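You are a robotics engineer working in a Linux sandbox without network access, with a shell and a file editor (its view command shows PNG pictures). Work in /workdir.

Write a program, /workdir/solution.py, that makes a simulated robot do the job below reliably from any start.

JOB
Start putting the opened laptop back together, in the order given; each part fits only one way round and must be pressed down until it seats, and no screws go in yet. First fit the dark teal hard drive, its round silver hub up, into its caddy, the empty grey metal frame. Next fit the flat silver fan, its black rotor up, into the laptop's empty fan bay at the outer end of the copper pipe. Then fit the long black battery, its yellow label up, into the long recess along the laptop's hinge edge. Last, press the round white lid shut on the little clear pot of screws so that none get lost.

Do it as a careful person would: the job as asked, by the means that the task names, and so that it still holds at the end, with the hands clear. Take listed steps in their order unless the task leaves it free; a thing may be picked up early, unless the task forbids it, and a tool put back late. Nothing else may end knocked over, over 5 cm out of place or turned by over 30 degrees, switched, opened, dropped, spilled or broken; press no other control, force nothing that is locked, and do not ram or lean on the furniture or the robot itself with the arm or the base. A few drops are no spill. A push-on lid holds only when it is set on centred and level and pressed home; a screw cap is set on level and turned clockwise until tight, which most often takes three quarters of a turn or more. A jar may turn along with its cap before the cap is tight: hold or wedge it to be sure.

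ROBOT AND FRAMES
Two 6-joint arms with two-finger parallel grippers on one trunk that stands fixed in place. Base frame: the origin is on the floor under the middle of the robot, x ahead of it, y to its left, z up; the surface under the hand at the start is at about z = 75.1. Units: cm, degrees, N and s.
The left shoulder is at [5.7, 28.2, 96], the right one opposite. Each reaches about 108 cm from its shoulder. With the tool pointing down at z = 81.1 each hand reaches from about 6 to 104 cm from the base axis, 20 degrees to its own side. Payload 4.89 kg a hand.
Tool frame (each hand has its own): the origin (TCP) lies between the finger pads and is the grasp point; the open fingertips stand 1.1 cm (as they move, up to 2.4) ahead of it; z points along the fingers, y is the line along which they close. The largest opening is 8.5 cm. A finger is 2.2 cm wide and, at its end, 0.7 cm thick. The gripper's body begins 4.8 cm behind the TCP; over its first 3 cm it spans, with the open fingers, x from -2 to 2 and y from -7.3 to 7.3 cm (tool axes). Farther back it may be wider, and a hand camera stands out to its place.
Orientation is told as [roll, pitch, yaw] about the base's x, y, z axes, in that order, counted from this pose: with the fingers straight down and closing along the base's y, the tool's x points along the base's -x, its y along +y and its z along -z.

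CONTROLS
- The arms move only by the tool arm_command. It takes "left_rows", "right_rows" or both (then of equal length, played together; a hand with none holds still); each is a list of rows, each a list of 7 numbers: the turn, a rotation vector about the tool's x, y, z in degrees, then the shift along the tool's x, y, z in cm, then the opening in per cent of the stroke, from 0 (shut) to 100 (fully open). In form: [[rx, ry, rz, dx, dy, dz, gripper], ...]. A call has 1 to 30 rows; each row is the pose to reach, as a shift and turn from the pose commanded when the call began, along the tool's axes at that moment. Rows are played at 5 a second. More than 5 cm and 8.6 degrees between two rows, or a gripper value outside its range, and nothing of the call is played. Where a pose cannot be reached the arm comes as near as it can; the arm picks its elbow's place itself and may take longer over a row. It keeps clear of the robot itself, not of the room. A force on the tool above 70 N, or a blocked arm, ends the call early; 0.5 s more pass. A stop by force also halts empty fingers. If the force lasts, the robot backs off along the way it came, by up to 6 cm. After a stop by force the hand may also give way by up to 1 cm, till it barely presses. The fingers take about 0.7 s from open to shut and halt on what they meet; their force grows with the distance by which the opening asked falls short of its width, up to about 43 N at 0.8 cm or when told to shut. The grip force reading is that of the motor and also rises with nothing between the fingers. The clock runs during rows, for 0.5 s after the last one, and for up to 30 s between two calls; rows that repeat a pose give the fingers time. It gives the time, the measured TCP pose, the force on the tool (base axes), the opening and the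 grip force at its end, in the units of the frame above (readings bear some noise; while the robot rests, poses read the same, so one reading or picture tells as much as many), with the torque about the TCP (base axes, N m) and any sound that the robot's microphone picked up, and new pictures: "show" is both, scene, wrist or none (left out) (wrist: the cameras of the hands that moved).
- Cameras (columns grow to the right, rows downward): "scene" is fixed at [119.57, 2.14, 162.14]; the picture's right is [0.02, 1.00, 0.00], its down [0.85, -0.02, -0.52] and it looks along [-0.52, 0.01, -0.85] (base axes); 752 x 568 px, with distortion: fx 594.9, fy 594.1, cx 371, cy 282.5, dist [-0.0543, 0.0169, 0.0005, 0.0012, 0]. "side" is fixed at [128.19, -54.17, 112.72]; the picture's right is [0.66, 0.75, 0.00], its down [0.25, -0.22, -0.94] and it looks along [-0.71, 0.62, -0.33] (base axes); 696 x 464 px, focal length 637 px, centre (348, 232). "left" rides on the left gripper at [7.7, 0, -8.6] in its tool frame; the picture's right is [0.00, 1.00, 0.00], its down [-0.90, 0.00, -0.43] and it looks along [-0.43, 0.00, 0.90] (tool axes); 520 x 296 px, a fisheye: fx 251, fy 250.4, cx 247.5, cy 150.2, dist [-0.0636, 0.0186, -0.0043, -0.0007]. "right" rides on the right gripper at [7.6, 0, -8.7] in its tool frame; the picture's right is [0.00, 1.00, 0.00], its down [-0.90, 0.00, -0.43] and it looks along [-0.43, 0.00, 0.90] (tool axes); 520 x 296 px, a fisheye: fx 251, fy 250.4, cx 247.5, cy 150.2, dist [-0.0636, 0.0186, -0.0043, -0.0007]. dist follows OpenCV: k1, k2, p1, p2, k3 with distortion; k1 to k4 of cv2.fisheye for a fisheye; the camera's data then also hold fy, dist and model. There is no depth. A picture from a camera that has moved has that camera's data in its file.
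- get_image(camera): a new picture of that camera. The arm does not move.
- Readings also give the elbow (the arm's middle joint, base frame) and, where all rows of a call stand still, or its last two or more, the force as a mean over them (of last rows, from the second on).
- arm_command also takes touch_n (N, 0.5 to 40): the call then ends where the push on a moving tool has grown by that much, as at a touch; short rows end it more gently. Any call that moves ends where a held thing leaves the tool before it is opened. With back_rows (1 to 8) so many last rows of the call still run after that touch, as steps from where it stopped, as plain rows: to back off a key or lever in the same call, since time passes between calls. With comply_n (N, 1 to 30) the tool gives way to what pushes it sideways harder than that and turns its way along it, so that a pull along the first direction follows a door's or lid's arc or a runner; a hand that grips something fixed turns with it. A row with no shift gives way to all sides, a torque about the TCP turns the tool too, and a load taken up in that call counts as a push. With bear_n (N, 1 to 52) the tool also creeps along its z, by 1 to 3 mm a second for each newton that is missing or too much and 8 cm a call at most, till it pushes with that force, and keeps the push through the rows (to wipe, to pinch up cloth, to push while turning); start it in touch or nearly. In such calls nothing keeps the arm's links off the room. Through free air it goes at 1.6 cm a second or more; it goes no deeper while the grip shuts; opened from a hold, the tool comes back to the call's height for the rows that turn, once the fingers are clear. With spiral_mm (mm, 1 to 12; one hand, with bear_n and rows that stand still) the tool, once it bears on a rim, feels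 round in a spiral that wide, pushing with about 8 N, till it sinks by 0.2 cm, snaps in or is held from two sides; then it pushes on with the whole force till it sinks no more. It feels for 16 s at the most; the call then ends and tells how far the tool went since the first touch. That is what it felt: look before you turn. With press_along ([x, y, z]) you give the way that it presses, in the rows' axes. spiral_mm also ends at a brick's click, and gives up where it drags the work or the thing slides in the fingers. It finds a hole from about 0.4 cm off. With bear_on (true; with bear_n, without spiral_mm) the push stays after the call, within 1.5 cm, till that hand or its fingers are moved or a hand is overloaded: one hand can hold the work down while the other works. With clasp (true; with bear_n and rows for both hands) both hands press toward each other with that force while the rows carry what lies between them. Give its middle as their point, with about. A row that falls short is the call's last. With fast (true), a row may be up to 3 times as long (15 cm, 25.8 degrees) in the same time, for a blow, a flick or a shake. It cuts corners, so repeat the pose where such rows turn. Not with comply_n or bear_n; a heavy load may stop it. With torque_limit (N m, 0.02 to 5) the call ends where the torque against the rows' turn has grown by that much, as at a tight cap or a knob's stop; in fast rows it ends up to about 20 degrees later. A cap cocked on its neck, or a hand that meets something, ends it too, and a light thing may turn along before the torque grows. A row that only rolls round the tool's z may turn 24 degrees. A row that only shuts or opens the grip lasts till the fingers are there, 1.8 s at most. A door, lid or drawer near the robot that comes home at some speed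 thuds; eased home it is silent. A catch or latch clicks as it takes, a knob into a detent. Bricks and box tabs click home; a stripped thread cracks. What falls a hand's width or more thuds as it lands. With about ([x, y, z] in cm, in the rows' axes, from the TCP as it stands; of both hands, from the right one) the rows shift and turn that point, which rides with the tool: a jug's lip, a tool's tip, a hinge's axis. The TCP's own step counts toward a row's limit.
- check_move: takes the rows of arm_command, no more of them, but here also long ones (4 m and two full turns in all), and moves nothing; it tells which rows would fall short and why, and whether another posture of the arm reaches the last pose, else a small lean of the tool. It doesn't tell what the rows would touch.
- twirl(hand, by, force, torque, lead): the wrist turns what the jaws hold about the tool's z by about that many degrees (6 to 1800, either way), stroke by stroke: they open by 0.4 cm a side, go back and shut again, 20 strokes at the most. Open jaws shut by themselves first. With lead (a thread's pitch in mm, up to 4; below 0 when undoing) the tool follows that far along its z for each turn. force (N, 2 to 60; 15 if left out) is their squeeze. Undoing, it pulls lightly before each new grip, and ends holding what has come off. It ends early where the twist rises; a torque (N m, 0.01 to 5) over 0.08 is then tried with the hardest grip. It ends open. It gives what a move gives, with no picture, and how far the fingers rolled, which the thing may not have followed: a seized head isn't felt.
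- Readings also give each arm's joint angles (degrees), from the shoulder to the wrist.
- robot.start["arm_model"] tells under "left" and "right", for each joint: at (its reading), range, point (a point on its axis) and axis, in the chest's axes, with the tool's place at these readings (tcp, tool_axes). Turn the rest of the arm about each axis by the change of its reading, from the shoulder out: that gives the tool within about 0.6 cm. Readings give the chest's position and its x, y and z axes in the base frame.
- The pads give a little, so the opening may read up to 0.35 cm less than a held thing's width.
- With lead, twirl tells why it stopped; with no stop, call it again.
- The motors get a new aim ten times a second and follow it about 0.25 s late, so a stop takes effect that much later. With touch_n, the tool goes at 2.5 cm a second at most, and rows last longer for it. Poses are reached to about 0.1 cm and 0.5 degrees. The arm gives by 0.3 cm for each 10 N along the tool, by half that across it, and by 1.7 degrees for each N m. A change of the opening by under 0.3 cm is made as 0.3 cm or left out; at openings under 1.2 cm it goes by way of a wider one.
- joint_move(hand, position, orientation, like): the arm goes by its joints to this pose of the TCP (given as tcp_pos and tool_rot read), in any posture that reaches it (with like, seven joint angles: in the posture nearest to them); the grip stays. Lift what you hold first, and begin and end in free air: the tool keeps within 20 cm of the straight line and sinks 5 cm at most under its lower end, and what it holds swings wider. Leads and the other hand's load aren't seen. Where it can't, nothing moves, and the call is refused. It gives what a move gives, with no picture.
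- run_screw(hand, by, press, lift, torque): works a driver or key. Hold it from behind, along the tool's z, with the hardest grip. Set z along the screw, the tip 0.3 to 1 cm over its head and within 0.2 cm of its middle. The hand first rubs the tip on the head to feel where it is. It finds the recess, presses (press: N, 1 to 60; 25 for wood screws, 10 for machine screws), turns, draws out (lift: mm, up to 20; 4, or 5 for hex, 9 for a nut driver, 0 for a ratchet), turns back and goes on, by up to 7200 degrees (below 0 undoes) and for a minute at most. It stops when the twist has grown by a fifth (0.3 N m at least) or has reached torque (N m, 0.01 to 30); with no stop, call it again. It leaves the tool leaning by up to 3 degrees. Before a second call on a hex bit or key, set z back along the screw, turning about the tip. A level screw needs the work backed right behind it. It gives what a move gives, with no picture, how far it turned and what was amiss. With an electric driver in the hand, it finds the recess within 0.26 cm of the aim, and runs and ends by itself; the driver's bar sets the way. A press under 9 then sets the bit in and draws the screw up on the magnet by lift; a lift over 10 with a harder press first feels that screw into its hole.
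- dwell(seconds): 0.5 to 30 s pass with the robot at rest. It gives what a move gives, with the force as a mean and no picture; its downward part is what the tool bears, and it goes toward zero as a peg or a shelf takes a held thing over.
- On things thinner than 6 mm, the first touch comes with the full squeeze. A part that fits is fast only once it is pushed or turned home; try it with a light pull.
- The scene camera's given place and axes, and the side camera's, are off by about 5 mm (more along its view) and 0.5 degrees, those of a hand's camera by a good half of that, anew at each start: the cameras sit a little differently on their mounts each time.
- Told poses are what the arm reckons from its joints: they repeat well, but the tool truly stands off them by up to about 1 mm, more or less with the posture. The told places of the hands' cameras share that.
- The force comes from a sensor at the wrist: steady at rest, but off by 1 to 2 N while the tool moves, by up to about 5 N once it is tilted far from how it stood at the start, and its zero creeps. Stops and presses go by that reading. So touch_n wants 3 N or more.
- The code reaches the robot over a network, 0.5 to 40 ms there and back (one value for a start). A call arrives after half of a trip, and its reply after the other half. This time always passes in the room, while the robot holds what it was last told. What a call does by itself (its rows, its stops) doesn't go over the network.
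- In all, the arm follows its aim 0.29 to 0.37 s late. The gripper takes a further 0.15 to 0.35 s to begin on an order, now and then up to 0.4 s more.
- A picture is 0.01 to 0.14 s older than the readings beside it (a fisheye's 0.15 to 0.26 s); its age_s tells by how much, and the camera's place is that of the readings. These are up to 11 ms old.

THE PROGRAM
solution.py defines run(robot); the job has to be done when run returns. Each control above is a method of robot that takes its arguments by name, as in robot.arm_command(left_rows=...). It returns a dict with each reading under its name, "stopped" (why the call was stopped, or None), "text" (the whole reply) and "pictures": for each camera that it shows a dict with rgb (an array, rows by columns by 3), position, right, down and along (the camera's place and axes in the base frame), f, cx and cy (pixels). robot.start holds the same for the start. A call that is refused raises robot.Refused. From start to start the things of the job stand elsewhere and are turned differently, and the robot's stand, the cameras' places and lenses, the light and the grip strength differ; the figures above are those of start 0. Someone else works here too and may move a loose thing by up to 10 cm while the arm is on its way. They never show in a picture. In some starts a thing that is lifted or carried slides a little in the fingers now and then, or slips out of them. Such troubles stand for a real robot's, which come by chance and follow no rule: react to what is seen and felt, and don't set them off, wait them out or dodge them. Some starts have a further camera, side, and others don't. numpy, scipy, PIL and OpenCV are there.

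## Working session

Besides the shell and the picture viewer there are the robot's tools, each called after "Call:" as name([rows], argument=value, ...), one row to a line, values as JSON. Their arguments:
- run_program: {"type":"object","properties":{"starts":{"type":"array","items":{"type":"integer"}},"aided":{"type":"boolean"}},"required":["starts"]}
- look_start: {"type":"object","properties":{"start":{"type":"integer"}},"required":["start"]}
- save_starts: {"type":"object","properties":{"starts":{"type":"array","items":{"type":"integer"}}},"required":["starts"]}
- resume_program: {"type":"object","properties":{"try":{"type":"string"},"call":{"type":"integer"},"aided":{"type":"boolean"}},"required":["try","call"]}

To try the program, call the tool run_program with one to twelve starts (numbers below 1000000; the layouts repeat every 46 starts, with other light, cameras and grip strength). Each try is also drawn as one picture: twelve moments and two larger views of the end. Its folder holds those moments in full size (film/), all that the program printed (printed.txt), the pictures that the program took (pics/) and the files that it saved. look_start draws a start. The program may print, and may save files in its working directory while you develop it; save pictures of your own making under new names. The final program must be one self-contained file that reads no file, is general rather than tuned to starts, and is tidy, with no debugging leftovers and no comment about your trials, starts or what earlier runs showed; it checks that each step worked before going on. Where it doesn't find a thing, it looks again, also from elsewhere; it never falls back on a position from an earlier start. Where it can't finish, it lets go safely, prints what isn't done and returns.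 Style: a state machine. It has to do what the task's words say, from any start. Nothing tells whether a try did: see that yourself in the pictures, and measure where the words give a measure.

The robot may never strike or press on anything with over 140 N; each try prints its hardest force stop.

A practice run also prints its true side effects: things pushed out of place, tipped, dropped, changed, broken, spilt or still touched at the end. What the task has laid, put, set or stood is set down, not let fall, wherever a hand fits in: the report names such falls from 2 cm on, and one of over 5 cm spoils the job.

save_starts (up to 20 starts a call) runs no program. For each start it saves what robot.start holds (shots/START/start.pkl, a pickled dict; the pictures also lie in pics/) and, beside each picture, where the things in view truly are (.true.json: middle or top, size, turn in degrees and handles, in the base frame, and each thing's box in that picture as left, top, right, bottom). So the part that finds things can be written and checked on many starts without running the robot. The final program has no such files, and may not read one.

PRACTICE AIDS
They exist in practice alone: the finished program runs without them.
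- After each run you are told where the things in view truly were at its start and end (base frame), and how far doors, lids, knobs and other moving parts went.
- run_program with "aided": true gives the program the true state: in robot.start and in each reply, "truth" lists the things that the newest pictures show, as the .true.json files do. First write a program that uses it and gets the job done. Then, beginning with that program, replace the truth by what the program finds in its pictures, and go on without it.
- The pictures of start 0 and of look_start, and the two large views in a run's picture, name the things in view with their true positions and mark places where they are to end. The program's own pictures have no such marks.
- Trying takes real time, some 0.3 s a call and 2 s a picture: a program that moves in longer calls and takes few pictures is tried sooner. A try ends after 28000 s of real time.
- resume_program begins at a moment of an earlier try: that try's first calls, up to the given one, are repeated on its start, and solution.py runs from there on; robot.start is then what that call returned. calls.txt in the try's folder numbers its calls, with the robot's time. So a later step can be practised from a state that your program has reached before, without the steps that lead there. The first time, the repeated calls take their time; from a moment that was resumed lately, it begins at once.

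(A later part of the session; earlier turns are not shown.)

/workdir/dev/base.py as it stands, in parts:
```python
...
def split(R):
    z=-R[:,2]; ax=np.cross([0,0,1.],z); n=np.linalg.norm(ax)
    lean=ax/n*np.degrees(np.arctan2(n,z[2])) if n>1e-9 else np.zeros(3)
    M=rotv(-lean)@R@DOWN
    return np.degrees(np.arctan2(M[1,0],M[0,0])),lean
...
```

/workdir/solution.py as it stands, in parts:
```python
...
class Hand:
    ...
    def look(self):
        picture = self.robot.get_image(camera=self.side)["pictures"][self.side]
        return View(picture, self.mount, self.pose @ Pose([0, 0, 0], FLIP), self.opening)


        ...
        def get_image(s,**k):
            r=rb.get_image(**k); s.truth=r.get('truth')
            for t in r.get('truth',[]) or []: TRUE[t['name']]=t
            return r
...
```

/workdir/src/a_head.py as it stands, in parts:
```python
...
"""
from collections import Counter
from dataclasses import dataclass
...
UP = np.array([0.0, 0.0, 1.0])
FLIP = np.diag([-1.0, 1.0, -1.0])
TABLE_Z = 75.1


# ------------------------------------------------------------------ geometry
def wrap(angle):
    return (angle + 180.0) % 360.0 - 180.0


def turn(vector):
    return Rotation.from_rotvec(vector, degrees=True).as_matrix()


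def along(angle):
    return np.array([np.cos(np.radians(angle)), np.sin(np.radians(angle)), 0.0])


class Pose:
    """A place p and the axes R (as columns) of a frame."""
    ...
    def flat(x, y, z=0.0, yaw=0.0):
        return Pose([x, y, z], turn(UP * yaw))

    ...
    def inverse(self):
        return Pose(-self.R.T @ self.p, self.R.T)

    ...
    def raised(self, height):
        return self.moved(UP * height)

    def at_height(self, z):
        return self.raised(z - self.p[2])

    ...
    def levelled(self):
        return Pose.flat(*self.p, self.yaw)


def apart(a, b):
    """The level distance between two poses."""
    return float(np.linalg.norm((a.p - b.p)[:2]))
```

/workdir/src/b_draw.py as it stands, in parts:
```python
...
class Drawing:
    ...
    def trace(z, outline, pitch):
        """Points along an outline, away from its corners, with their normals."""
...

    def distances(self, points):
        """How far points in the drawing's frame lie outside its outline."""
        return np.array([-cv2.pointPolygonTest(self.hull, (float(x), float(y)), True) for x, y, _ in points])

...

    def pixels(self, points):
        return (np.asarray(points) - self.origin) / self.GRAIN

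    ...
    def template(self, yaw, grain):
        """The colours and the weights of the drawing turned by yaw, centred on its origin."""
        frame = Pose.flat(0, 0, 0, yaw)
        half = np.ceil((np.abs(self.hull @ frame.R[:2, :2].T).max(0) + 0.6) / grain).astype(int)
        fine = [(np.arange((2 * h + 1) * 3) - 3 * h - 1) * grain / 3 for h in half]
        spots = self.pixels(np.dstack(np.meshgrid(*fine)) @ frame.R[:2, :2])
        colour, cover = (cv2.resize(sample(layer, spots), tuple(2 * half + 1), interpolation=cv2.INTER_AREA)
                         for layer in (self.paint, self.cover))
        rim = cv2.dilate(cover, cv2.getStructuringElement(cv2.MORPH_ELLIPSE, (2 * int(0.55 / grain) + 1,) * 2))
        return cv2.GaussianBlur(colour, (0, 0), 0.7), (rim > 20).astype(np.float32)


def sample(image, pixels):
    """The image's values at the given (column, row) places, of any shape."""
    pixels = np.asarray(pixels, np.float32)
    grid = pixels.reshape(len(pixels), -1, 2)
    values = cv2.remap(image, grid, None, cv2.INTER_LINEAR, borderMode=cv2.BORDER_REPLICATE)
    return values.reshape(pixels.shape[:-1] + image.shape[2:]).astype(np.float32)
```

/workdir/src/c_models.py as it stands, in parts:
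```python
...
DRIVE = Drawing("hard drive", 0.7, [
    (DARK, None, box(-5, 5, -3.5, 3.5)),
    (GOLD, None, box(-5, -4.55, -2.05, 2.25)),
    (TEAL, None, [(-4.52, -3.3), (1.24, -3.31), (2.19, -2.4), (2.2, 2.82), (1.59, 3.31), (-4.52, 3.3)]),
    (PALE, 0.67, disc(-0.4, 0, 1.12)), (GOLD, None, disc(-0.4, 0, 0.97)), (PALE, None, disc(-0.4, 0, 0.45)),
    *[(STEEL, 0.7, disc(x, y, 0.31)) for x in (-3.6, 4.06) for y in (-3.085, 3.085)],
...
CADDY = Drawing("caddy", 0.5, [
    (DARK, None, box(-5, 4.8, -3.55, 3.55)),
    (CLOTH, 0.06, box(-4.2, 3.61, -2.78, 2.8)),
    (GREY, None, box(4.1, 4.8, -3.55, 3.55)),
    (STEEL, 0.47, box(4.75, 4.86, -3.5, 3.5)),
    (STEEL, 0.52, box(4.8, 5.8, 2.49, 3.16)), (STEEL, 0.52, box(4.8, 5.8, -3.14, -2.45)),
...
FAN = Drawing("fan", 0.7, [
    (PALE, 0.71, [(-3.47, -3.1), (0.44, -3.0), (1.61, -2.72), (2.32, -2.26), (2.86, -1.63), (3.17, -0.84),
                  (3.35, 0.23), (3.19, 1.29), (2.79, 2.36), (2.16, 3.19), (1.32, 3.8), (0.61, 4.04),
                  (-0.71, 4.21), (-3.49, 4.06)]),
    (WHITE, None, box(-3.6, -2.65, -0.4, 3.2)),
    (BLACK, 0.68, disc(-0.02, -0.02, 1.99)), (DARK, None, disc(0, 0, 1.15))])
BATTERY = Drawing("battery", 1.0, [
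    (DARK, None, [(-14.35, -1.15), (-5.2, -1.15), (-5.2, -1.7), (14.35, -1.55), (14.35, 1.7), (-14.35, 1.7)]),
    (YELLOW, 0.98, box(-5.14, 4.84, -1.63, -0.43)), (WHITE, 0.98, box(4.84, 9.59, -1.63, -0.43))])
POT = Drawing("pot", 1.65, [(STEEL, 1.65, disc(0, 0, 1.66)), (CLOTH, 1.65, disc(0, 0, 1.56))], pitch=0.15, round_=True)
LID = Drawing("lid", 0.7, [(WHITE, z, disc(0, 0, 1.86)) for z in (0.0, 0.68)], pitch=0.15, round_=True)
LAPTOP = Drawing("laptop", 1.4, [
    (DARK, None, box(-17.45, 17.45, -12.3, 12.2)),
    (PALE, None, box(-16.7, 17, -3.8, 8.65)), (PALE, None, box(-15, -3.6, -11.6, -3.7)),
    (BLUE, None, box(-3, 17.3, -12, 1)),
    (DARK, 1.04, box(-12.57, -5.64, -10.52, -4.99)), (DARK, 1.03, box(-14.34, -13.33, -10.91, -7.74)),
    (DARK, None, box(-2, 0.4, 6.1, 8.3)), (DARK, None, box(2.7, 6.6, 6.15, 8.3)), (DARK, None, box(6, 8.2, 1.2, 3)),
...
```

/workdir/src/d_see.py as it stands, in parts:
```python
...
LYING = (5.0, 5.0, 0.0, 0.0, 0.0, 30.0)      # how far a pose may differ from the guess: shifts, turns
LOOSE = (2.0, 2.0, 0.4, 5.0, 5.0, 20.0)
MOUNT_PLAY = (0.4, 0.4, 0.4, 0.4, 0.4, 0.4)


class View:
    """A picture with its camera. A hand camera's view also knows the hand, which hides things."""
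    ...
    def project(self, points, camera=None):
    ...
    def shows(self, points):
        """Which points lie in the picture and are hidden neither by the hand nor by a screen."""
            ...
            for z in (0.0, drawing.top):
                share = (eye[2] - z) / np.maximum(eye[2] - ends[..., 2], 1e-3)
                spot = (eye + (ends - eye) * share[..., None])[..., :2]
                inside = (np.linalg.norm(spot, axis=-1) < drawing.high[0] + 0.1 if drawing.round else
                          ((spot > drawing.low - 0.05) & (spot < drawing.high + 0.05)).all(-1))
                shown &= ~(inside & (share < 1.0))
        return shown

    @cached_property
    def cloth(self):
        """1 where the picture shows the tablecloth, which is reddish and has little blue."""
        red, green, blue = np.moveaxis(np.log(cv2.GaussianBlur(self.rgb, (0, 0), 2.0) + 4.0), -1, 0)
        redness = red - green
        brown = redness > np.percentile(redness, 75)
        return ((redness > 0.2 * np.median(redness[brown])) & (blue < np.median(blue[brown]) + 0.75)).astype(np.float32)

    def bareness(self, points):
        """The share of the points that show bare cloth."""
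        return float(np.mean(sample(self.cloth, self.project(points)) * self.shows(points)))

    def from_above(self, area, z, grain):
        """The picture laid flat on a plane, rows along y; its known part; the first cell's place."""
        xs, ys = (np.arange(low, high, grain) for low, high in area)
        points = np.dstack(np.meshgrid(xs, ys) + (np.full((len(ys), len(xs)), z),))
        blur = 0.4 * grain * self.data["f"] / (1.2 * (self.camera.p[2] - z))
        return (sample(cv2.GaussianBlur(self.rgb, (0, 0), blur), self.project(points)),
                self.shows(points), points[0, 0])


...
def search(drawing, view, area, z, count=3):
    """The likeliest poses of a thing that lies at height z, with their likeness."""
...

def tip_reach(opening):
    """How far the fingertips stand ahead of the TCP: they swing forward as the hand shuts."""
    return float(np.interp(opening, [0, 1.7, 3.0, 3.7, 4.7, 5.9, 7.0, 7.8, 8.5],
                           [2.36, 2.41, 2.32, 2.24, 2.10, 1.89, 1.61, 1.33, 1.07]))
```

```bash
cd /workdir && cp -r src src_v0 && python - <<'E'
import re
p='src/a_head.py'; s=open(p).read()
s=s.replace("from collections import Counter","import re\nfrom collections import Counter")
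s=s.replace("TABLE_Z = 75.1\n","TABLE_Z = 75.1\nTABLE_AREA = ((30.0, 112.0), (-45.0, 45.0))\n")
s=s.replace('''def apart(a, b):''','''def slant(angle):
    return float(np.sin(np.radians(abs(angle))))


def apart(a, b):''')
open(p,'w').write(s)

p='src/b_draw.py'; s=open(p).read()
a=s.index("    def distances(self, points):"); b=s.index("    def pixels(self, points):")
s=s[:a]+'''    @cached_property
    def rim(self):
        """Points on the table all round the thing."""
        return self.trace(0.0, self.hull, 0.8)[:, :3]

'''+s[b:]
s=s.replace("        rim = cv2.dilate(","        weight = cv2.dilate(").replace("(rim > 20)","(weight > 20)")
s=s.rstrip('\n')+'\n'
open(p,'w').write(s)

p='src/d_see.py'; s=open(p).read()
s=s.replace('''MOUNT_PLAY = (0.4, 0.4, 0.4, 0.4, 0.4, 0.4)
''','''HELD = (2.0, 2.0, 0.03, 2.0, 2.0, 20.0)
KNOWN = (0.1, 0.1, 0.0, 0.0, 0.0, 0.1)
MOUNT_PLAY = (0.4, 0.4, 0.4, 0.4, 0.4, 0.4)
GOOD_FIT = 0.4
''')
a=s.index("    def bareness(self, points):"); b=s.index("    def from_above(")
s=s[:a]+s[b:]
a=s.index("def tip_reach(opening):")
s=s[:a]+'''def recognise(drawing, view, guess, loose):
    """The best sighting of a thing near a guess, or None. A loose thing may lie on top of another."""
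    area = [(centre - 11.0, centre + 11.0) for centre in guess.p[:2]]
    guesses = [guess] + [pose for height in ((0.0, 1.5) if loose else (0.0,))
                         for _, pose in search(drawing, view, area, TABLE_Z + height, 2)]
    sightings = []
    for pose in guesses:
        if loose:
            sighting = fit_drawing(drawing, pose, [view], LOOSE, (12, 8, 5, 3, 2))
            pose = sighting.pose
        if not loose or (pose.p[2] < TABLE_Z + 0.3 and pose.tilt < 3.5):
            sighting = fit_drawing(drawing, pose.levelled().at_height(TABLE_Z), [view])
        sightings.append(sighting)
    best = max(sightings, key=lambda sighting: sighting.fit * min(sighting.shown, 0.5))
    return best if best.fit > GOOD_FIT and best.shown > 0.2 else None


class Floorplan:
    """How far each place on the table is from the things that lie there, but for one of them."""
    GRAIN = 0.25

    def __init__(self, views, poses, but):
        xs, ys = (np.arange(low, high, self.GRAIN) for low, high in TABLE_AREA)
        points = np.dstack(np.meshgrid(xs, ys) + (np.full((len(ys), len(xs)), TABLE_Z),))
        self.corner = points[0, 0, :2]
        taken = np.zeros(points.shape[:2], np.uint8)
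        for view in views:
            taken |= view.shows(points) & (sample(view.cloth, view.project(points)) < 0.5)
        own = [self.cells(poses[but](but.rim)).round().astype(np.int32)]
        cv2.fillPoly(taken, own, 0)
        cv2.polylines(taken, own, True, 0, 6)
        taken = cv2.morphologyEx(taken, cv2.MORPH_OPEN, np.ones((3, 3), np.uint8))
        for drawing, pose in poses.items():
            if drawing is not but:
                cv2.fillPoly(taken, [self.cells(pose(drawing.rim)).round().astype(np.int32)], 1)
        self.room = (cv2.distanceTransform(1 - taken, cv2.DIST_L2, 5)
                     - cv2.distanceTransform(taken, cv2.DIST_L2, 5)) * self.GRAIN

    def cells(self, points):
        return (points[:, :2] - self.corner) / self.GRAIN

    def clearance(self, points):
        return float(sample(self.room, self.cells(points)).min())


'''+s[a:]
open(p,'w').write(s.rstrip('\n')+'\n')
E
cat > src/e_arm.py <<'E'


# ------------------------------------------------------------------ the hands

STROKE = 8.5
CAMERA_PLACE = np.array([-7.65, 0.0, 8.65])
TRAVEL_Z = TABLE_Z + 7.0
TOUCH = 3.5


def hand_pose(place, yaw, lean=0.0):
    """A hand that looks along yaw; with a lean above zero its fingers point that way too."""
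    return Pose(place, turn(UP * yaw) @ turn([0.0, -lean, 0.0]))


def tips_at(spot, yaw, lean, opening):
    """The hand's pose with its fingertips either side of a spot, their lowest edge at its height."""
    pose = hand_pose(spot, yaw, lean)
    return pose.raised(1.1 * slant(lean)).moved(pose.R[:, 2] * tip_reach(opening))


class Hand:
    """An arm with its gripper and camera.

    Its poses are those of the tool frame stood upright: z runs up the fingers to the wrist,
    y is the line along which they close, and the camera looks along x.
    """

    def __init__(self, robot, side):
        self.robot, self.side = robot, side
        self.sign = 1 if side == "left" else -1
        self.base = np.array([6.0, 42.0 * self.sign, 96.0])
        self.mount, self.snapped = None, False
        self.read(robot.start)
        self.aim, self.order = self.pose, self.opening

    def read(self, reply):
        angles = Rotation.from_euler("xyz", reply[self.side + "_tool_rot"], degrees=True)
        self.pose = Pose(reply[self.side + "_tcp_pos"], angles.as_matrix())
        self.force = np.array(reply[self.side + "_wrist_force"], float)
        self.opening = reply[self.side + "_grip_width"]
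        self.listen(reply)

    def listen(self, reply):
        """A part snaps as it seats, and pops as it comes out again."""
        for line in re.findall(r"^heard.*", reply.get("text", ""), re.MULTILINE):
            for sound in re.findall(r"snap|click|pop", line):
                self.snapped = sound != "pop"

    def posture(self, pose):
        """The arm's heading, how far it has to stretch and the angle of its last joint."""
        wrist = pose.p + 24.2 * pose.R[:, 2] - self.base
        offset = np.arcsin(min(1.0, 13.4 / np.hypot(*wrist[:2])))
        heading = np.degrees(np.arctan2(wrist[1], wrist[0]) + self.sign * offset)
        across = along(heading + 90)
        link = np.cross(across, pose.R[:, 2])
        link /= np.linalg.norm(link)
        joint = wrist - 10.0 * link
        roll = np.degrees(np.arctan2(np.cross(link, pose.R[:, 0]) @ pose.R[:, 2], link @ pose.R[:, 0]))
        return heading, float(np.linalg.norm(joint - across * (joint @ across))), float(roll)

    def spare(self, pose):
        """How much reach is left at a pose; below zero the arm cannot get there."""
        _, stretch, roll = self.posture(pose)
        return min(stretch - 20.0, 80.6 - stretch, (171.0 - abs(roll)) / 4)

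    def viewpoint(self, spot, height=16.0, swing=0.0):
        """The most upright pose in reach from which the camera looks at a spot on the table, or None."""
        yaw = self.posture(hand_pose(spot, 0.0))[0] + swing
        for lean in (0.0, 10.0, 20.0, 30.0):
            eye = np.r_[spot[:2], TABLE_Z + height] - along(yaw) * height * np.tan(np.radians(lean + 16))
            pose = hand_pose(eye, yaw, lean) @ Pose.flat(*-CAMERA_PLACE)
            if self.spare(pose) > 1.0:
                return pose
        return None

    def path(self, goal, step):
        """Poses from the present aim to the goal; the wrist turns the way that its range allows."""
        ends = []
        for pose in (self.aim, goal):
            heading = self.posture(pose)[0]
            lean = Rotation.from_matrix(pose.R @ turn(UP * -pose.yaw)).as_rotvec(degrees=True)
            ends.append(np.r_[pose.p, heading + wrap(pose.yaw - heading), lean])
        change = ends[1] - ends[0]
        count = int(np.ceil(max(1, np.linalg.norm(change[:3]) / step, np.linalg.norm(change[3:]) / min(8, 3 * step))))
        ways = (ends[0] + change * k / count for k in range(1, count + 1))
        return [Pose(way[:3], turn(way[4:]) @ turn(UP * way[3])) for way in ways]

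    def play(self, poses, **options):
        """Go through the poses; gives why the arm stopped early, or None."""
        for first in range(0, len(poses), 20):
            batch = poses[first:first + 20]
            steps = [self.aim.inverse() @ pose for pose in batch]
            rows = [np.r_[FLIP @ Rotation.from_matrix(step.R).as_rotvec(degrees=True), FLIP @ step.p,
                          np.clip(100 * self.order / STROKE, 0, 100)].tolist() for step in steps]
            reply = self.robot.arm_command(**{self.side + "_rows": rows}, **options)
            self.read(reply)
            self.aim = batch[-1]
            if reply["stopped"] or (apart(self.pose, self.aim) > 1.5 and self.force[2] < 10.0):
                self.aim = self.pose
                return reply["stopped"] or "out of reach"
        return None

    def move(self, goal, step=4.0, rest=0, **options):
        poses = self.path(goal, step)
        return self.play(poses + poses[-1:] * rest, **options)

    def fly(self, goal):
        """Take the empty hand up, across and down to a pose, and let it come to rest."""
        z = max(TRAVEL_Z, self.aim.p[2], goal.p[2])
        for pose in (self.aim.at_height(z), goal.at_height(z)):
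            if np.linalg.norm(pose.p - self.aim.p) > 0.3 or abs(wrap(pose.yaw - self.aim.yaw)) > 1.0:
                self.move(pose)
        self.move(goal, step=2.0, rest=3)

    def steer(self, goal, step=1.0, **options):
        """A short move through free air that allows for how far the arm stands off its aim."""
        return self.move(goal @ self.pose.inverse() @ self.aim, step, **options)

    def settle(self, goal):
        for _ in range(3):
            self.steer(goal, rest=2)
            miss = goal.inverse() @ self.pose
            if np.linalg.norm(miss.p) < 0.05 and abs(miss.yaw) < 0.2:
                break

    def feel_down(self, goal, stage=3.0):
        """Sink straight to a pose, in stages of that depth; tells whether something was touched."""
        depth = self.pose.p[2] - goal.p[2]
        heights = np.linspace(depth, 0.0, max(1, int(np.ceil(depth / stage))) + 1)[1:]
        return any(self.steer(goal.raised(height), 0.12, touch_n=TOUCH) for height in heights)

    def push(self, force):
        """Bear down on what is touched until it snaps or the force is reached, then ease off."""
        unloaded, top = self.force[2], self.pose.p[2]
        while self.force[2] - unloaded < force and top - self.aim.p[2] < 3.0:
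            home = self.snapped
            if self.move(self.aim.raised(-0.2), step=0.1) or home:
                break
        self.move(self.aim.at_height(self.pose.p[2]), step=0.3, rest=1)

    def rise(self, height):
        self.move(self.aim.raised(height), step=1.0)

    def open_to(self, width):
        self.order = float(np.clip(width, 0.0, STROKE))
        self.play([self.aim] * 6)

    def park(self):
        self.order = STROKE
        self.fly(hand_pose([42.0, 50.0 * self.sign, 100.0], 0.0))

    def look(self):
        reply = self.robot.get_image(camera=self.side)
        self.listen(reply)
        return View(reply["pictures"][self.side], self.mount, self.pose @ Pose([0, 0, 0], FLIP), self.opening)

    def look_from(self, pose):
        self.order = STROKE
        self.fly(pose)
        return self.look()
E
cat > src/f_job.py <<'E'


# ------------------------------------------------------------------ the steps

TIP_HEIGHT = 0.24           # of the gripping fingertips over a part's underside


@dataclass
class Step:
    words: str
    part: Drawing
    holder: Drawing
    seat: Pose              # the seated part, in the holder's frame
    entry: tuple            # the shift from the seat at which the part goes in most freely
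    landing: float          # how far over its seat the gripped part comes to rest
    carry: float            # the height of its underside over the table on the way
    spot: tuple             # where the fingers take it
    width: float
    release: float          # the opening that lets it go inside the holder
    span: float             # the opening at which both fingertips stand on its top
    slack: float            # how far off its seat it can still be pressed home


STEPS = (
    Step("fit the hard drive into its caddy", DRIVE, CADDY, Pose.flat(-0.55, 0.02, 0.06), (0.07, 0.0),
         landing=0.58, carry=2.2, spot=(0.0, 0.0), width=7.0, release=7.7, span=3.5, slack=1.0),
    Step("fit the fan into its bay", FAN, LAPTOP, Pose.flat(11.24, 5.78, 1.05, 180.0), (-0.02, 0.07),
         landing=0.08, carry=2.9, spot=(-0.8, 0.55), width=7.24, release=7.8, span=4.4, slack=0.5),
    Step("fit the battery into its recess", BATTERY, LAPTOP, Pose.flat(-0.63, 10.65, 1.12), (0.05, -0.03),
         landing=0.08, carry=2.9, spot=(0.0, 0.0), width=3.28, release=4.1, span=0.5, slack=0.6),
    Step("press the lid shut on the pot of screws", LID, POT, Pose.flat(0.0, 0.0, 1.6), (0.0, 0.0),
         landing=0.15, carry=2.8, spot=(0.0, 0.0), width=3.7, release=5.0, span=1.2, slack=0.35))

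# Where a part that has met an edge is lowered next: shifts along and across it, and a turn.
NUDGES = ((0, 0, 0), (0, 0.1, 0), (0, -0.1, 0), (0.15, 0, 0.6), (-0.15, 0, -0.6), (0, 0.2, 0), (0, -0.2, 0))


@dataclass
class Grip:
    """A way to take a step's part: a hand, its yaw on the part and its lean."""
    step: Step
    hand: Hand
    yaw: float
    lean: float

    @cached_property
    def grasp(self):
        """The hand's pose in the part's frame."""
        return tips_at([*self.step.spot, TIP_HEIGHT], self.yaw, self.lean, self.step.width)

    def spare(self, part):
        return self.hand.spare((part @ self.grasp).raised(2.0))

    def room(self, part, floorplan):
        """How much bare table there is round the open fingers."""
        fingers = [(x, side * (self.step.width / 2 + y), 0) for x in (-1.1, 0, 1.1) for side in (-1, 1) for y in (0.8, 1.4)]
        return floorplan.clearance((part @ Pose.flat(*self.step.spot, 0.0, self.yaw))(fingers))


class Stuck(Exception):
    """The step cannot be finished."""


class Slipped(Exception):
    """The part has left the fingers."""


# ------------------------------------------------------------------ the state machine

class Job:
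    """Each state is a method that gives the next state."""
    LIMITS = {"find": 24, "slide": 6, "pick": 12, "carry": 16, "lower": 30}

    def __init__(self, robot):
        self.robot = robot
        self.hands = [Hand(robot, side) for side in ("left", "right")]
        self.hand = self.hands[0]
        self.todo = list(STEPS)
        self.poses, self.views = {}, {}
        self.tries, self.failures = Counter(), Counter()
        self.grip = self.held = self.aside = self.sliding = None

    @property
    def step(self):
        return self.todo[0]

    def run(self):
        state = self.survey
        try:
            while state is not None:
                self.tries[state.__name__] += 1
                if self.tries[state.__name__] > self.LIMITS.get(state.__name__, np.inf):
                    raise Stuck(f"too many tries to {state.__name__} the {self.step.part.name}")
                try:
                    state = state()
                except Slipped:
                    state = self.let_go
        except (Stuck, self.robot.Refused) as trouble:
            print("Stopped:", trouble)
            if self.held is not None:
                self.hand.feel_down(self.hand.pose.raised(TABLE_Z - 0.3 - self.poses[self.step.part].p[2]))
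                self.let_go()
        self.hand.park()
        for step in self.todo:
            print("Not done:", step.words)

    # -------------------------------------------------------------- states

    def survey(self):
        view = next(self.overviews())
        for drawing in (LAPTOP, DRIVE, CADDY, FAN, BATTERY, LID, POT):
            for _, pose in search(drawing, view, TABLE_AREA, TABLE_Z, 1):
                self.poses[drawing] = pose
        self.locate(LAPTOP)
        return self.find

    def find(self):
        """Look closely at the part and at its holder."""
        step = self.step
        self.views = {}
        self.locate(step.part)
        part, view = self.poses[step.part], self.views[step.part]
        view.screens = [(step.part, part)]
        under = (part @ step.seat.inverse()).levelled().at_height(TABLE_Z)
        if self.hand.snapped and abs(part.p[2] - TABLE_Z - step.seat.p[2]) < 0.5 and (
                step.holder is POT or apart(under, self.poses[step.holder]) > 1.0):
            self.poses[step.holder] = under
        covered = step.holder in self.poses and apart(part, self.seated()) < 2.0
        if not (covered and (step.holder is POT or self.confirm_holder(view, LYING))):
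            self.locate(step.holder)
        return self.judge

    def judge(self):
        """Tell from where the part lies whether it is seated, wants pressing or has to be picked up."""
        step = self.step
        miss = self.seated().inverse() @ self.poses[step.part]
        off = np.linalg.norm(miss.p[:2]) + np.radians(abs(miss.yaw)) * step.part.high[0]
        if self.hand.snapped and off < 0.6 and abs(miss.p[2]) < 0.45:
            return self.finish_step
        self.hand.snapped = False
        presses = 6 if step.part is DRIVE else 2
        if off < step.slack and abs(miss.p[2]) < 1.0 and self.tries["press"] < presses:
            return self.press
        return self.plan

    def plan(self):
        """Choose a grip that serves from the table to the seat, or the move that leads to one."""
        step, part, seated = self.step, self.poses[self.step.part], self.seated()
        floorplan = Floorplan(self.views.values(), self.poses, step.part)
        grips = self.grips()
        fitting = [grip for grip in grips if grip.spare(seated) > 0]
        taking = [grip for grip in grips if grip.spare(part) > 0]
        roomy = [grip for grip in taking if part.p[2] > TABLE_Z or grip.room(part, floorplan) > 0]
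        if not fitting or not taking or (not roomy and self.tries["slide"] < 2):
            self.sliding = step.part if fitting else step.holder
            return self.slide

        def cost(grip):
            crowding = sum(max(0.0, 1.0 - grip.room(pose, floorplan)) for pose in (part, seated)) * step.part.round
            strain = sum(max(0.0, 2.0 - grip.spare(pose)) for pose in (part, seated) if grip.spare(pose) > 0)
            return (abs(grip.lean) / 5 + strain + 3 * crowding + (grip.hand is not self.hand)
                    + abs(grip.hand.posture(part @ grip.grasp)[2]) / 200 + 2 * self.failures[grip.hand.side, grip.yaw])

        taking = sorted(roomy or taking, key=cost)
        direct = [grip for grip in taking if grip.spare(seated) > 0]
        self.grip, self.aside = (direct[0], None) if direct else self.relay(taking, fitting)
        return self.pick

    def slide(self):
        """Draw a thing over the cloth with the fingertips, into reach or clear of its neighbours."""
        drawing, pose = self.sliding, self.poses[self.sliding]
        shift = self.shortest_slide(drawing)
        if drawing is CADDY:        # the fingers stand inside the frame and push on a rail
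            spot, opening, yaws, travel = pose.p, 4.0, (90, -90), shift * (1 + 2.4 / np.linalg.norm(shift))
        else:
            spot, opening, yaws, travel = pose([0, 0, drawing.top]), self.step.span, (0, 90, 180, -90), shift
            if drawing is BATTERY:
                opening, yaws = 8.0, (90, -90)
        hand, start = self.fingertip_pose(spot, opening, [pose.yaw + yaw for yaw in yaws], travel)
        self.use(hand)
        hand.order = opening
        hand.fly(start.raised(1.5))
        if self.confirm(drawing, hand.look(), LYING) and hand.feel_down(start.raised(-0.5)):
            hand.move(hand.aim.raised(0.25 if drawing is CADDY else -0.25), step=0.1)
            hand.move(hand.aim.moved(travel), step=0.3, rest=1, touch_n=15)
            self.poses[drawing] = pose.moved(shift)
        hand.rise(2.5)
        return self.find

    def pick(self):
        step, grip, hand = self.step, self.grip, self.grip.hand
        self.use(hand)
        hand.order, hand.snapped = step.width + 1.1, False
        hand.fly((self.poses[step.part] @ grip.grasp).raised(2.0))
        if not self.confirm(step.part, hand.look(), LYING):
            return self.find

        # The open fingers feel for the ground beside the part; they reach lower as they shut.
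        grasp = self.poses[step.part] @ grip.grasp
        ground = grasp.raised(tip_reach(hand.opening) - tip_reach(step.width) - TIP_HEIGHT)
        hand.steer(ground.raised(step.part.top + 0.6))
        early = hand.pose.p[2] - ground.p[2] if hand.feel_down(ground.raised(-0.35)) else 0.0
        if early < 0.45:
            hand.settle(grasp.raised(min(early, 0.2)))
            if not self.confirm(step.part, hand.look(), LYING) or apart(self.poses[step.part] @ grip.grasp, grasp) > 0.4:
                hand.rise(2.0)
                return self.find
            hand.open_to(step.width - 1.0)
        if abs(hand.opening - step.width) > 0.3:
            self.failures[hand.side, grip.yaw] += 1
            return self.let_go

        self.held = hand.pose.inverse() @ self.poses[step.part]
        self.look_at_held()
        unloaded = hand.force[2]
        hand.move(hand.aim.raised(0.3), step=0.1, rest=2)
        if unloaded - hand.force[2] > 5.5 and apart(self.poses[step.part], self.seated()) < 0.4:
            hand.move(hand.aim.raised(-0.3), step=0.1, rest=1)
            hand.snapped = True
            return self.let_go
        self.origin = self.poses[step.part]
        self.haul(self.origin.at_height(max(TABLE_Z + step.carry, self.origin.p[2] + 1.0)), step=1.0)
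        self.tries["press"] = 0
        return self.carry if self.aside is None else self.put_aside

    def carry(self):
        """Bring the part a little past its holder, which then shows behind it, and measure both."""
        self.look_at_held()
        hover = self.entry().at_height(TABLE_Z + self.step.carry)
        ahead = along((hover @ self.held.inverse()).yaw)
        peeks = [hover.moved(ahead * distance) for distance in (5.0, 3.5, 2.0, 1.0, 0.0)]
        peeks = [peek for peek in peeks if self.hand.spare(peek @ self.held.inverse()) > -0.4]
        if peeks:
            self.haul(peeks[0])
            if self.confirm_holder(self.look_at_held(), KNOWN):
                return self.lower
        return self.put_aside

    def lower(self):
        step, hand = self.step, self.hand
        self.haul(self.entry().at_height(TABLE_Z + step.carry))
        if not self.confirm_holder(self.look_at_held(), KNOWN, needed=False):
            return self.carry
        x, y, yaw = NUDGES[self.failures["lower"] % len(NUDGES)]
        goal = self.entry() @ Pose.flat(x, y, step.landing, yaw) @ self.held.inverse()
        hand.settle(goal.at_height(hand.pose.p[2] - 0.3))
        touched = hand.feel_down(goal.raised(-0.45), stage=0.35)
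        self.check_hold()
        height = hand.pose.p[2] - goal.p[2]
        if step.part is DRIVE:      # the fingers land on the rails, and the drive sinks the rest of the way
            entered = height < 0.13
        else:
            if touched and height < 0.35:
                hand.push(20.0)
            entered = hand.snapped
        if entered:
            return self.let_go
        self.failures["lower"] += 1
        if not touched or self.failures["lower"] % len(NUDGES) == 0:
            return self.let_go
        self.haul((hand.pose @ self.held).at_height(TABLE_Z + step.carry), step=0.5)
        return self.let_go if hand.snapped else self.lower

    def put_aside(self):
        """Set the part down at the chosen place, or else where it came from."""
        place = self.aside or self.origin
        self.haul(place.at_height(max(TABLE_Z + self.step.carry, place.p[2] + 1.0)))
        if self.hand.feel_down((place @ self.held.inverse()).raised(-0.6)):
            self.hand.push(4.0)
        return self.let_go

    def let_go(self):
        if self.held is not None:
            self.poses[self.step.part] = self.hand.pose @ self.held
        self.held = None
        self.hand.open_to(self.step.release)
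        self.hand.rise(2.5)
        return self.find

    def press(self):
        """Set the fingertips on the part, rub it toward its seat and press it home."""
        step, part, seated = self.step, self.poses[self.step.part], self.seated()
        travel = (seated.p - part.p) * [1, 1, 0] * (apart(part, seated) > 0.12 and step.part is not LID)
        hand, start = self.fingertip_pose(part([0, 0, step.part.top]), step.span,
                                          [part.yaw + yaw for yaw in (0, 90, 180, -90)], travel)
        self.use(hand)
        hand.order = step.span
        hand.fly(start.raised(1.5))
        if self.confirm(step.part, hand.look(), LYING) and hand.feel_down(start.raised(-0.6)):
            if travel.any() and not hand.snapped:
                hand.move(hand.aim.raised(-0.2), step=0.1)
                hand.move(hand.aim.moved(1.3 * travel), step=0.1, rest=1)
            hand.push(48.0)
        hand.rise(2.5)
        return self.find

    def finish_step(self):
        print("Done:", self.todo.pop(0).words)
        self.tries.clear()
        self.failures.clear()
        self.hand.snapped = False
        return self.find if self.todo else None

    # -------------------------------------------------------------- finding things

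    def overviews(self):
        """Wide pictures of the table: from the scene camera with the arms out of its way, then from a hand."""
        for hand in self.hands:
            if hand is self.hand or hand.mount is None:
                hand.park()
        yield View(self.robot.get_image(camera="scene")["pictures"]["scene"])
        for spot in ((78, 16), (52, 14), (56, -14), (80, -14)):
            pose = self.hand.viewpoint(np.r_[spot, TABLE_Z], 30.0)
            if pose is not None:
                yield self.hand.look_from(pose)

    def guesses(self, drawing):
        if drawing in self.poses:
            yield self.poses[drawing]
        for _ in range(2):
            for view in self.overviews():
                found = search(drawing, view, TABLE_AREA, TABLE_Z)
                yield from (pose for likeness, pose in found if likeness > 0.75 * found[0][0])

    def locate(self, drawing):
        examine = self.examine_laptop if drawing is LAPTOP else self.examine
        if not any(examine(drawing, guess) for guess in self.guesses(drawing)):
            raise Stuck(f"the {drawing.name} is nowhere to be seen")

    def examine(self, drawing, guess):
        """Look at a guessed place from close by; tells whether the thing was found there."""
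        step = self.step
        for _ in range(3):
            hands = [hand for hand in (self.hand, *self.hands) if hand.viewpoint(guess.p)]
            if not hands:
                break
            self.use(hands[0])
            view = self.hand.look_from(self.hand.viewpoint(guess.p))
            if drawing is step.holder:
                view.screens = [(step.part, self.poses[step.part])]
            sighting = recognise(drawing, view, guess, loose=drawing is step.part)
            if sighting is None:
                break
            if apart(sighting.pose, guess) < 3.0:
                self.poses[drawing], self.views[drawing] = sighting.pose, view
                return True
            guess = sighting.pose
        return False

    def examine_laptop(self, drawing, guess):
        """The same from three sides, which also tells how the hand's camera sits on its mount."""
        spots = (((4, 0, 0), -85), ((8, 2, 0), 0), ((0, 3, 0), 85))
        poses = [self.hand.viewpoint(guess(spot), 17.0, swing) for spot, swing in spots]
        if not all(poses):
            return False
        views = [self.hand.look_from(pose) for pose in poses]
        area = [(centre - 4.0, centre + 4.0) for centre in guess.p[:2]]
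        guesses = [guess] + [pose for view in views for _, pose in search(drawing, view, area, TABLE_Z, 1)]
        mount = np.zeros(6) if self.hand.mount is None else self.hand.mount
        for pose in guesses:
            sighting = fit_drawing(drawing, pose, views, reaches=(20, 14, 8, 5, 3, 2, 2), mount=mount)
            if sighting.fit > 0.6:
                self.poses[drawing], self.hand.mount = sighting.pose, sighting.mount
                return True
        return False

    def confirm(self, drawing, view, play):
        """Measure a thing anew near its known pose; tells whether it is still there."""
        sighting = fit_drawing(drawing, self.poses[drawing], [view], play, (8, 4, 2, 2))
        if sighting.fit > GOOD_FIT:
            self.poses[drawing] = sighting.pose
        return sighting.fit > GOOD_FIT

    def confirm_holder(self, view, play, needed=True):
        holder = self.step.holder
        hidden = np.sum(view.shows(self.poses[holder](holder.points))) < 20
        return self.confirm(holder, view, play) or (hidden and not needed)

    # -------------------------------------------------------------- planning

    def seated(self):
        """Where the part belongs. A round part keeps the yaw that it has."""
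        seated = self.poses[self.step.holder] @ self.step.seat
        return Pose.flat(*seated.p, self.poses[self.step.part].yaw) if self.step.part.round else seated

    def entry(self):
        return self.seated() @ Pose.flat(*self.step.entry)

    def grips(self):
        yaws, leans = ((range(0, 360, 20), (0,)) if self.step.part.round else
                       ((0, 180), (0, 5, -5, 10, -10, 15, -15) if self.step.part is DRIVE else (0,)))
        return [Grip(self.step, *choice) for choice in product(self.hands, yaws, leans)]

    def relay(self, taking, fitting):
        """A grip, and a bare place to which it brings the part, from where another grip can go on."""
        drawing, part = self.step.part, self.poses[self.step.part]
        middle = self.hand.viewpoint((part.p + self.seated().p) / 2 * [0.9, 1, 1], 32.0)
        views = list(self.views.values()) + ([self.hand.look_from(middle)] if middle else [])
        floorplan = Floorplan(views, self.poses, drawing)
        places = [Pose.flat(*part.p[:2] + (x, y), TABLE_Z, part.yaw + yaw)
                  for x, y, yaw in product(range(-20, 21, 2), range(-34, 35, 2), (0, 25, -25, 50, -50, 90, -90))]

        def cost(place):
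            return (apart(place, part) / 15 + abs(wrap(place.yaw - part.yaw)) / 100
                    - min(3.5, floorplan.clearance(place(np.r_[drawing.rim, drawing.rim / 2]))))

        for place in sorted(places, key=cost):
            for grip in taking:
                if grip.spare(place) > 1.0:
                    if any(other.spare(place) > 1.5 and other.room(place, floorplan) > 0.5 for other in fitting):
                        return grip, place
                    break
        raise Stuck(f"there is no place to hand the {drawing.name} on")

    def shortest_slide(self, drawing):
        """The least shift of the part or its holder after which a grip has reach and room."""
        step, pose, grips = self.step, self.poses[drawing], self.grips()
        floorplan = Floorplan(self.views.values(), self.poses, drawing)
        wanted = min(0.5, floorplan.clearance(pose(drawing.rim)) - 0.1)
        angles = (90, -90) if drawing is CADDY else range(0, 360, 20)

        def merit(shift):
            moved = pose.moved(shift)
            if floorplan.clearance(moved(drawing.rim)) < wanted:
                return -np.inf
            if drawing is step.holder:
                return max(grip.spare(moved @ step.seat) for grip in grips)
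            return max(min(grip.spare(moved) - 1.0, grip.room(moved, floorplan) - 0.3) for grip in grips)

        for distance in np.arange(1.5, 12.1, 0.5) if drawing is not LAPTOP else ():
            shift = max((along(pose.yaw + angle) * distance for angle in angles), key=merit)
            if merit(shift) > 0.4:
                return shift
        raise Stuck(f"the {drawing.name} cannot be brought into reach")

    def fingertip_pose(self, spot, opening, yaws, travel):
        """The most upright way for a hand to set its fingertips on a spot and move them by travel."""
        for lean in (0, 8, 15, 22, 30):
            poses = [tips_at(spot, yaw, lean, opening) for yaw in yaws]
            for hand in (self.hand, *self.hands):
                usable = [pose for pose in poses if min(hand.spare(pose.raised(2.0)), hand.spare(pose.moved(travel))) > 1.0]
                if usable:
                    return hand, min(usable, key=lambda pose: abs(hand.posture(pose)[2]))
        raise Stuck(f"the {self.step.part.name} or its place is out of reach")

    # -------------------------------------------------------------- handling

    def use(self, hand):
        """Change hands; a camera that is used for the first time is checked against the laptop."""
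        if hand is not self.hand:
            self.hand.park()
            self.hand, hand.snapped = hand, self.hand.snapped
            if hand.mount is None:
                self.locate(LAPTOP)

    def check_hold(self):
        self.poses[self.step.part] = self.hand.pose @ self.held
        if self.hand.opening < self.step.width - 0.45:
            raise Slipped

    def haul(self, place, step=2.5):
        """Carry the held part to a pose, a short stretch at a time."""
        goal = place @ self.held.inverse()
        for _ in range(3):
            poses = self.hand.path(goal, step)
            poses += poses[-1:] * 3
            for first in range(0, len(poses), 8):
                stopped = self.hand.play(poses[first:first + 8])
                if stopped:
                    self.hand.play([self.hand.aim] * 3)
                self.check_hold()
                if stopped:
                    break
            else:
                return

    def look_at_held(self):
        """Measure how the part sits in the fingers; gives the view, in which it hides what lies under it."""
        part, view = self.step.part, self.hand.look()
        self.check_hold()
        if not self.confirm(part, view, LYING if part.round else HELD):
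            sighting = fit_drawing(part, self.poses[part], [view], LOOSE, (30, 20, 12, 6, 3, 2))
            if sighting.fit > GOOD_FIT:
                self.poses[part] = sighting.pose
        if self.poses[part].tilt < 1.5:
            self.poses[part] = self.poses[part].levelled()
        self.held = self.hand.pose.inverse() @ self.poses[part]
        view.screens = [(part, self.poses[part])]
        return view


def run(robot):
    Job(robot).run()
E
cat > dev/dbg2.py <<'E'


# ---- debugging hooks
import pickle, time, traceback
LOG=[]; TRUE={}; CLOCK=[0.0]; CALLS=[0]
def P(p): return 'None' if p is None else '(%.2f %.2f %.2f | %.2f t%.1f)'%(*p.p,p.yaw,p.tilt)
def SS(s): return 'None' if s is None else '%s fit %.2f shown %.2f'%(P(s.pose),s.fit,s.shown)
def dump(): pickle.dump(LOG,open('log.pkl','wb'))
class Spy:
    def __init__(s,robot): s.r=robot; s.start=robot.start; s.Refused=robot.Refused
    def __getattr__(s,n):
        f=getattr(s.r,n)
        def g(**k):
            r=f(**k); CALLS[0]+=1; CLOCK[0]=r.get('time',CLOCK[0]); s.last=r
            for t in r.get('truth',[]) or []: TRUE[t['name']]=t
            extra=[l[:160] for l in r.get('text','').split('\n') if l.startswith('heard')]
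            if r.get('stopped') and not ('touch_n' in k and 'touch' in r['stopped']): extra.append('STOP '+r['stopped'][:100])
            if extra: print('      >> t%.0f'%CLOCK[0],*extra)
            return r
        return g
_vinit=View.__init__
def _vi(self,picture,mount=None,tool=None,opening=None):
    _vinit(self,picture,mount,tool,opening); self.number=len(LOG)
    pose=None if tool is None else tool@Pose([0,0,0],FLIP)
    LOG.append(dict(pic=dict(picture,rgb=cv2.imencode('.png',np.asarray(picture['rgb']))[1].tobytes()),mount=mount,pose=pose and (pose.p,pose.R),w=opening,side='',truth=dict(TRUE),fits=[],time=CLOCK[0]))
View.__init__=_vi
_fit=fit_drawing; QUIET=[0]
def _note(d,s,views,g):
    for v in views: LOG[v.number]['fits'].append((d.name,s.pose.p,s.pose.R,s.fit,s.shown,[(x.name,p.p,p.R) for x,p in v.screens],g.p,g.R))
def fit_drawing(d,g,views,*a,**k):
    s=_fit(d,g,views,*a,**k)
    if not QUIET[0]:
        _note(d,s,views,g); print('     v%d %s %s moved %.2f'%(views[0].number,d.name,SS(s),apart(s.pose,g)),np.round(s.mount,2) if k.get('mount') is not None else '')
    else: QUIET.append(round(s.fit,2))
    return s
_rec=recognise
def recognise(d,v,g,loose):
    QUIET[:]=[1]; s=_rec(d,v,g,loose); all_=QUIET[1:]; QUIET[:]=[0]
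    print('     v%d REC %s %s'%(v.number,d.name,SS(s)),all_)
    if s: _note(d,s,[v],g)
    else: LOG[v.number]['miss']=(d.name,g.p,g.R)
    return s
def _wrap(name):
    f=getattr(Job,name)
    def g(self):
        print('t%.0f c%d %s %s [%s]'%(CLOCK[0],CALLS[0],name.upper(),self.step.part.name,self.hand.side),end=' ')
        if name=='judge': print('miss',P(self.seated().inverse()@self.poses[self.step.part]),'snapped',self.hand.snapped,end='')
        if name=='pick': print(self.grip.hand.side,self.grip.yaw,self.grip.lean,'spare %.1f %.1f'%(self.grip.spare(self.poses[self.step.part]),self.grip.spare(self.seated())),'aside',P(self.aside),end='')
        if name in('lower','let_go','carry','put_aside'): print('held',P(self.held),'w',self.hand.opening,end='')
        if name=='let_go' and self.held is not None: print(' miss',P(self.seated().inverse()@self.hand.pose@self.held),end='')
        print(); JOB[:]=[self]
        return f(self)
    g.__name__=name; setattr(Job,name,g)
JOB=[]
for _n in 'survey find judge plan slide pick carry lower put_aside let_go press'.split(): _wrap(_n)
_fd=Hand.feel_down
def _f(self,goal,*a,**k):
    t=_fd(self,goal,*a,**k); print('     feel',t,'off goal',P(goal.inverse()@self.pose),'F',self.force); return t
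Hand.feel_down=_f
_pu=Hand.push
def _p(self,force):
    z=self.pose.p[2]; Fs=[]; rd=self.read
    def r(reply): rd(reply); Fs.append(round(self.force[2]))
    self.read=r; _pu(self,force); del self.read; print('     push',Fs,'sank %.2f'%(z-self.pose.p[2]),self.snapped)
Hand.push=_p
_run=run
def run(robot):
    try: _run(Spy(robot))
    except Exception: traceback.print_exc(); print(traceback.format_exc())
    finally: print('END t%.0f'%CLOCK[0]); dump()
E
cat > mk.sh <<'E'
#!/bin/bash
# usage: mk.sh final | mk.sh [extra files]  (debug build)
S="src/a_head.py src/b_draw.py src/c_models.py src/d_see.py src/e_arm.py src/f_job.py"
if [ "$1" = final ]; then cat $S > solution.py; else cat $S dev/dbg2.py "$@" > solution.py; fi; python -m py_compile solution.py
E
./mk.sh
```

```text
(no output)
```

Call:
run_program(starts=[32])

```text
start 32: the program ran to its end; ended at 675 s after 508 calls; force stops 0; side effects: none; picture: runs/015_start32/film.png
truly, at the start (base frame, cm): drive caddy middle [84.8, -0.1, 75.4], turned 73.0 degrees; opened laptop middle [44.6, 13.3, 76.5], turned -89.0 degrees; screw pot middle [55.3, -9.0, 76.1], turned -90.0 degrees; 4 GB memory module middle [50.9, 21.2, 76.6], turned -89.0 degrees; copper heat sink middle [42.3, 24.5, 76.6], turned -89.0 degrees; screw pot lid middle [52.0, -18.0, 75.4], turned -90.0 degrees; wireless card middle [41.8, 18.1, 76.7], turned -89.0 degrees; solid state drive middle [70.5, -33.0, 75.4], turned -98.0 degrees; toothbrush middle [49.9, -8.3, 75.8], turned 23.0 degrees; laptop screen lid middle [44.7, 13.3, 75.3], turned to -0.0 degrees (shut 0.0, open 130.0); laptop battery middle [63.6, 11.4, 75.5], turned -90.0 degrees; hard drive middle [74.0, 18.0, 75.4], turned 0.0 degrees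; 8 GB memory module middle [77.0, -40.0, 75.2], turned -78.0 degrees; steel parts dish middle [85.0, 33.0, 76.6], turned -90.0 degrees; fan rotor middle [86.0, 16.0, 75.4], turned to 0.0 degrees (shut 0.0, open 360.0); laptop charging plug middle [91.5, -28.9, 75.5], turned 0.0 degrees
truly, at the end (base frame, cm): drive caddy middle [84.8, 0.0, 75.4], turned 73.0 degrees; opened laptop middle [44.6, 13.3, 76.5], turned -89.0 degrees; screw pot middle [55.6, -10.2, 76.1], turned -83.0 degrees; copper heat sink middle [42.3, 24.5, 76.6], turned -89.0 degrees; laptop fan middle [39.1, 24.3, 76.5], turned -89.0 degrees; fan rotor middle [38.6, 24.5, 76.5], turned to 0.1 degrees (shut 0.0, open 360.0); 4 GB memory module middle [50.8, 21.3, 76.6], turned -89.0 degrees; wireless card middle [41.8, 18.1, 76.7], turned -89.0 degrees; solid state drive middle [70.5, -33.0, 75.4], turned -98.0 degrees; laptop charger cord middle [69.3, -72.2, 77.6]; 8 GB memory module middle [77.0, -40.0, 75.2], turned -78.0 degrees; laptop screen lid middle [44.7, 13.3, 75.3], turned to -0.0 degrees (shut 0.0, open 130.0); laptop battery middle [33.9, 12.5, 76.6], turned -89.0 degrees
truly, parts that move: laptop screen lid turns from 0 (shut) to 130 (open) degrees: -0 at the start, -0 to -0 on the way, -0 at the end; fan rotor turns from 0 (shut) to 360 (open) degrees: 0 at the start, 0 to 0.1 on the way, 0.1 at the end
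 0.00 
      >> t604 STOP stopped in row 3 (left hand): the force on the tool changed by as much as was asked; the commanded p
     feel True off goal (-0.01 0.02 0.98 | -0.00 t0.0) F [0.  0.1 1.5]
t605 c454 LOWER lid [left] held (-0.46 -0.03 -1.93 | 59.79 t5.6) w 3.68
     v93 lid (55.77 -10.20 77.90 | -0.15 t0.0) fit 0.54 shown 0.53 moved 0.01 
     v93 pot (55.65 -10.25 75.10 | 0.00 t0.0) fit 1.00 shown 0.25 moved 0.03 
      >> t613 STOP stopped in row 3 (left hand): the force on the tool changed by as much as was asked; the commanded p
     feel True off goal (-0.03 0.06 0.95 | 0.00 t0.1) F [0.  0.2 1.8]
t613 c461 LET_GO lid [left] held (-0.46 -0.02 -1.93 | 59.79 t5.6) w 3.68 miss (0.03 -0.23 0.66 | -0.00 t0.1)
t617 c463 FIND lid [left] 
     v94 REC lid (55.88 -10.71 76.72 | 0.00 t3.5) fit 0.66 shown 0.67 [0.65, 0.43, 0.14, 0.66, 0.23]
t621 c467 JUDGE lid [left] miss (0.23 -0.46 0.02 | 0.00 t3.5) snapped False
t621 c467 PLAN lid [left] 
t621 c467 PICK lid [left] left 300 0 spare 17.3 19.1 aside None
     v95 lid (55.87 -10.70 76.72 | 0.00 t3.5) fit 0.62 shown 0.69 moved 0.01 
     feel False off goal (-0.02 -0.03 -0.01 | -0.06 t0.3) F [-0.1  0.2  0.5]
     v96 lid (55.86 -10.72 76.72 | 0.00 t3.5) fit 0.57 shown 0.69 moved 0.02 
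     v97 lid (55.87 -10.72 76.72 | -0.00 t3.5) fit 0.55 shown 0.63 moved 0.01 
t638 c480 CARRY lid [left] held (-0.07 -0.02 -2.43 | 60.06 t0.3) w 3.68
     v98 lid (55.87 -10.70 77.82 | -0.00 t3.5) fit 0.49 shown 0.62 moved 0.02 
     v99 lid (58.07 -14.50 77.84 | -0.04 t0.4) fit 0.52 shown 0.62 moved 0.02 
     v99 pot (55.66 -10.25 75.10 | 0.00 t0.0) fit 1.00 shown 1.00 moved 0.01 
t640 c483 LOWER lid [left] held (-0.09 0.01 -2.43 | 60.06 t0.5) w 3.68
     v100 lid (55.63 -10.23 77.89 | -0.04 t0.4) fit 0.49 shown 0.62 moved 0.02 
     v100 pot (55.64 -10.23 75.10 | 0.00 t0.0) fit 1.00 shown 0.29 moved 0.03 
      >> t650 STOP stopped in row 4 (left hand): the force on the tool changed by as much as was asked; the commanded p
     feel True off goal (0.09 0.04 0.37 | -0.00 t0.1) F [0.  0.1 1.7]
      >> t658 heard: snap
     push [4, 9, 13, 15, 16, 23, 2] sank 0.26 True
t659 c499 LET_GO lid [left] held (-0.10 -0.00 -2.43 | 60.06 t0.9) w 3.68 miss (0.03 -0.05 -0.19 | -0.00 t0.1)
t663 c501 FIND lid [left] 
     v101 REC lid (55.79 -10.33 76.43 | 0.00 t7.8) fit 1.00 shown 0.60 [0.9, 1.0, 0.87, 0.25]
t667 c505 JUDGE lid [left] miss (-0.18 0.12 -0.27 | 0.00 t7.8) snapped True
Done: press the lid shut on the pot of screws
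END t675
```

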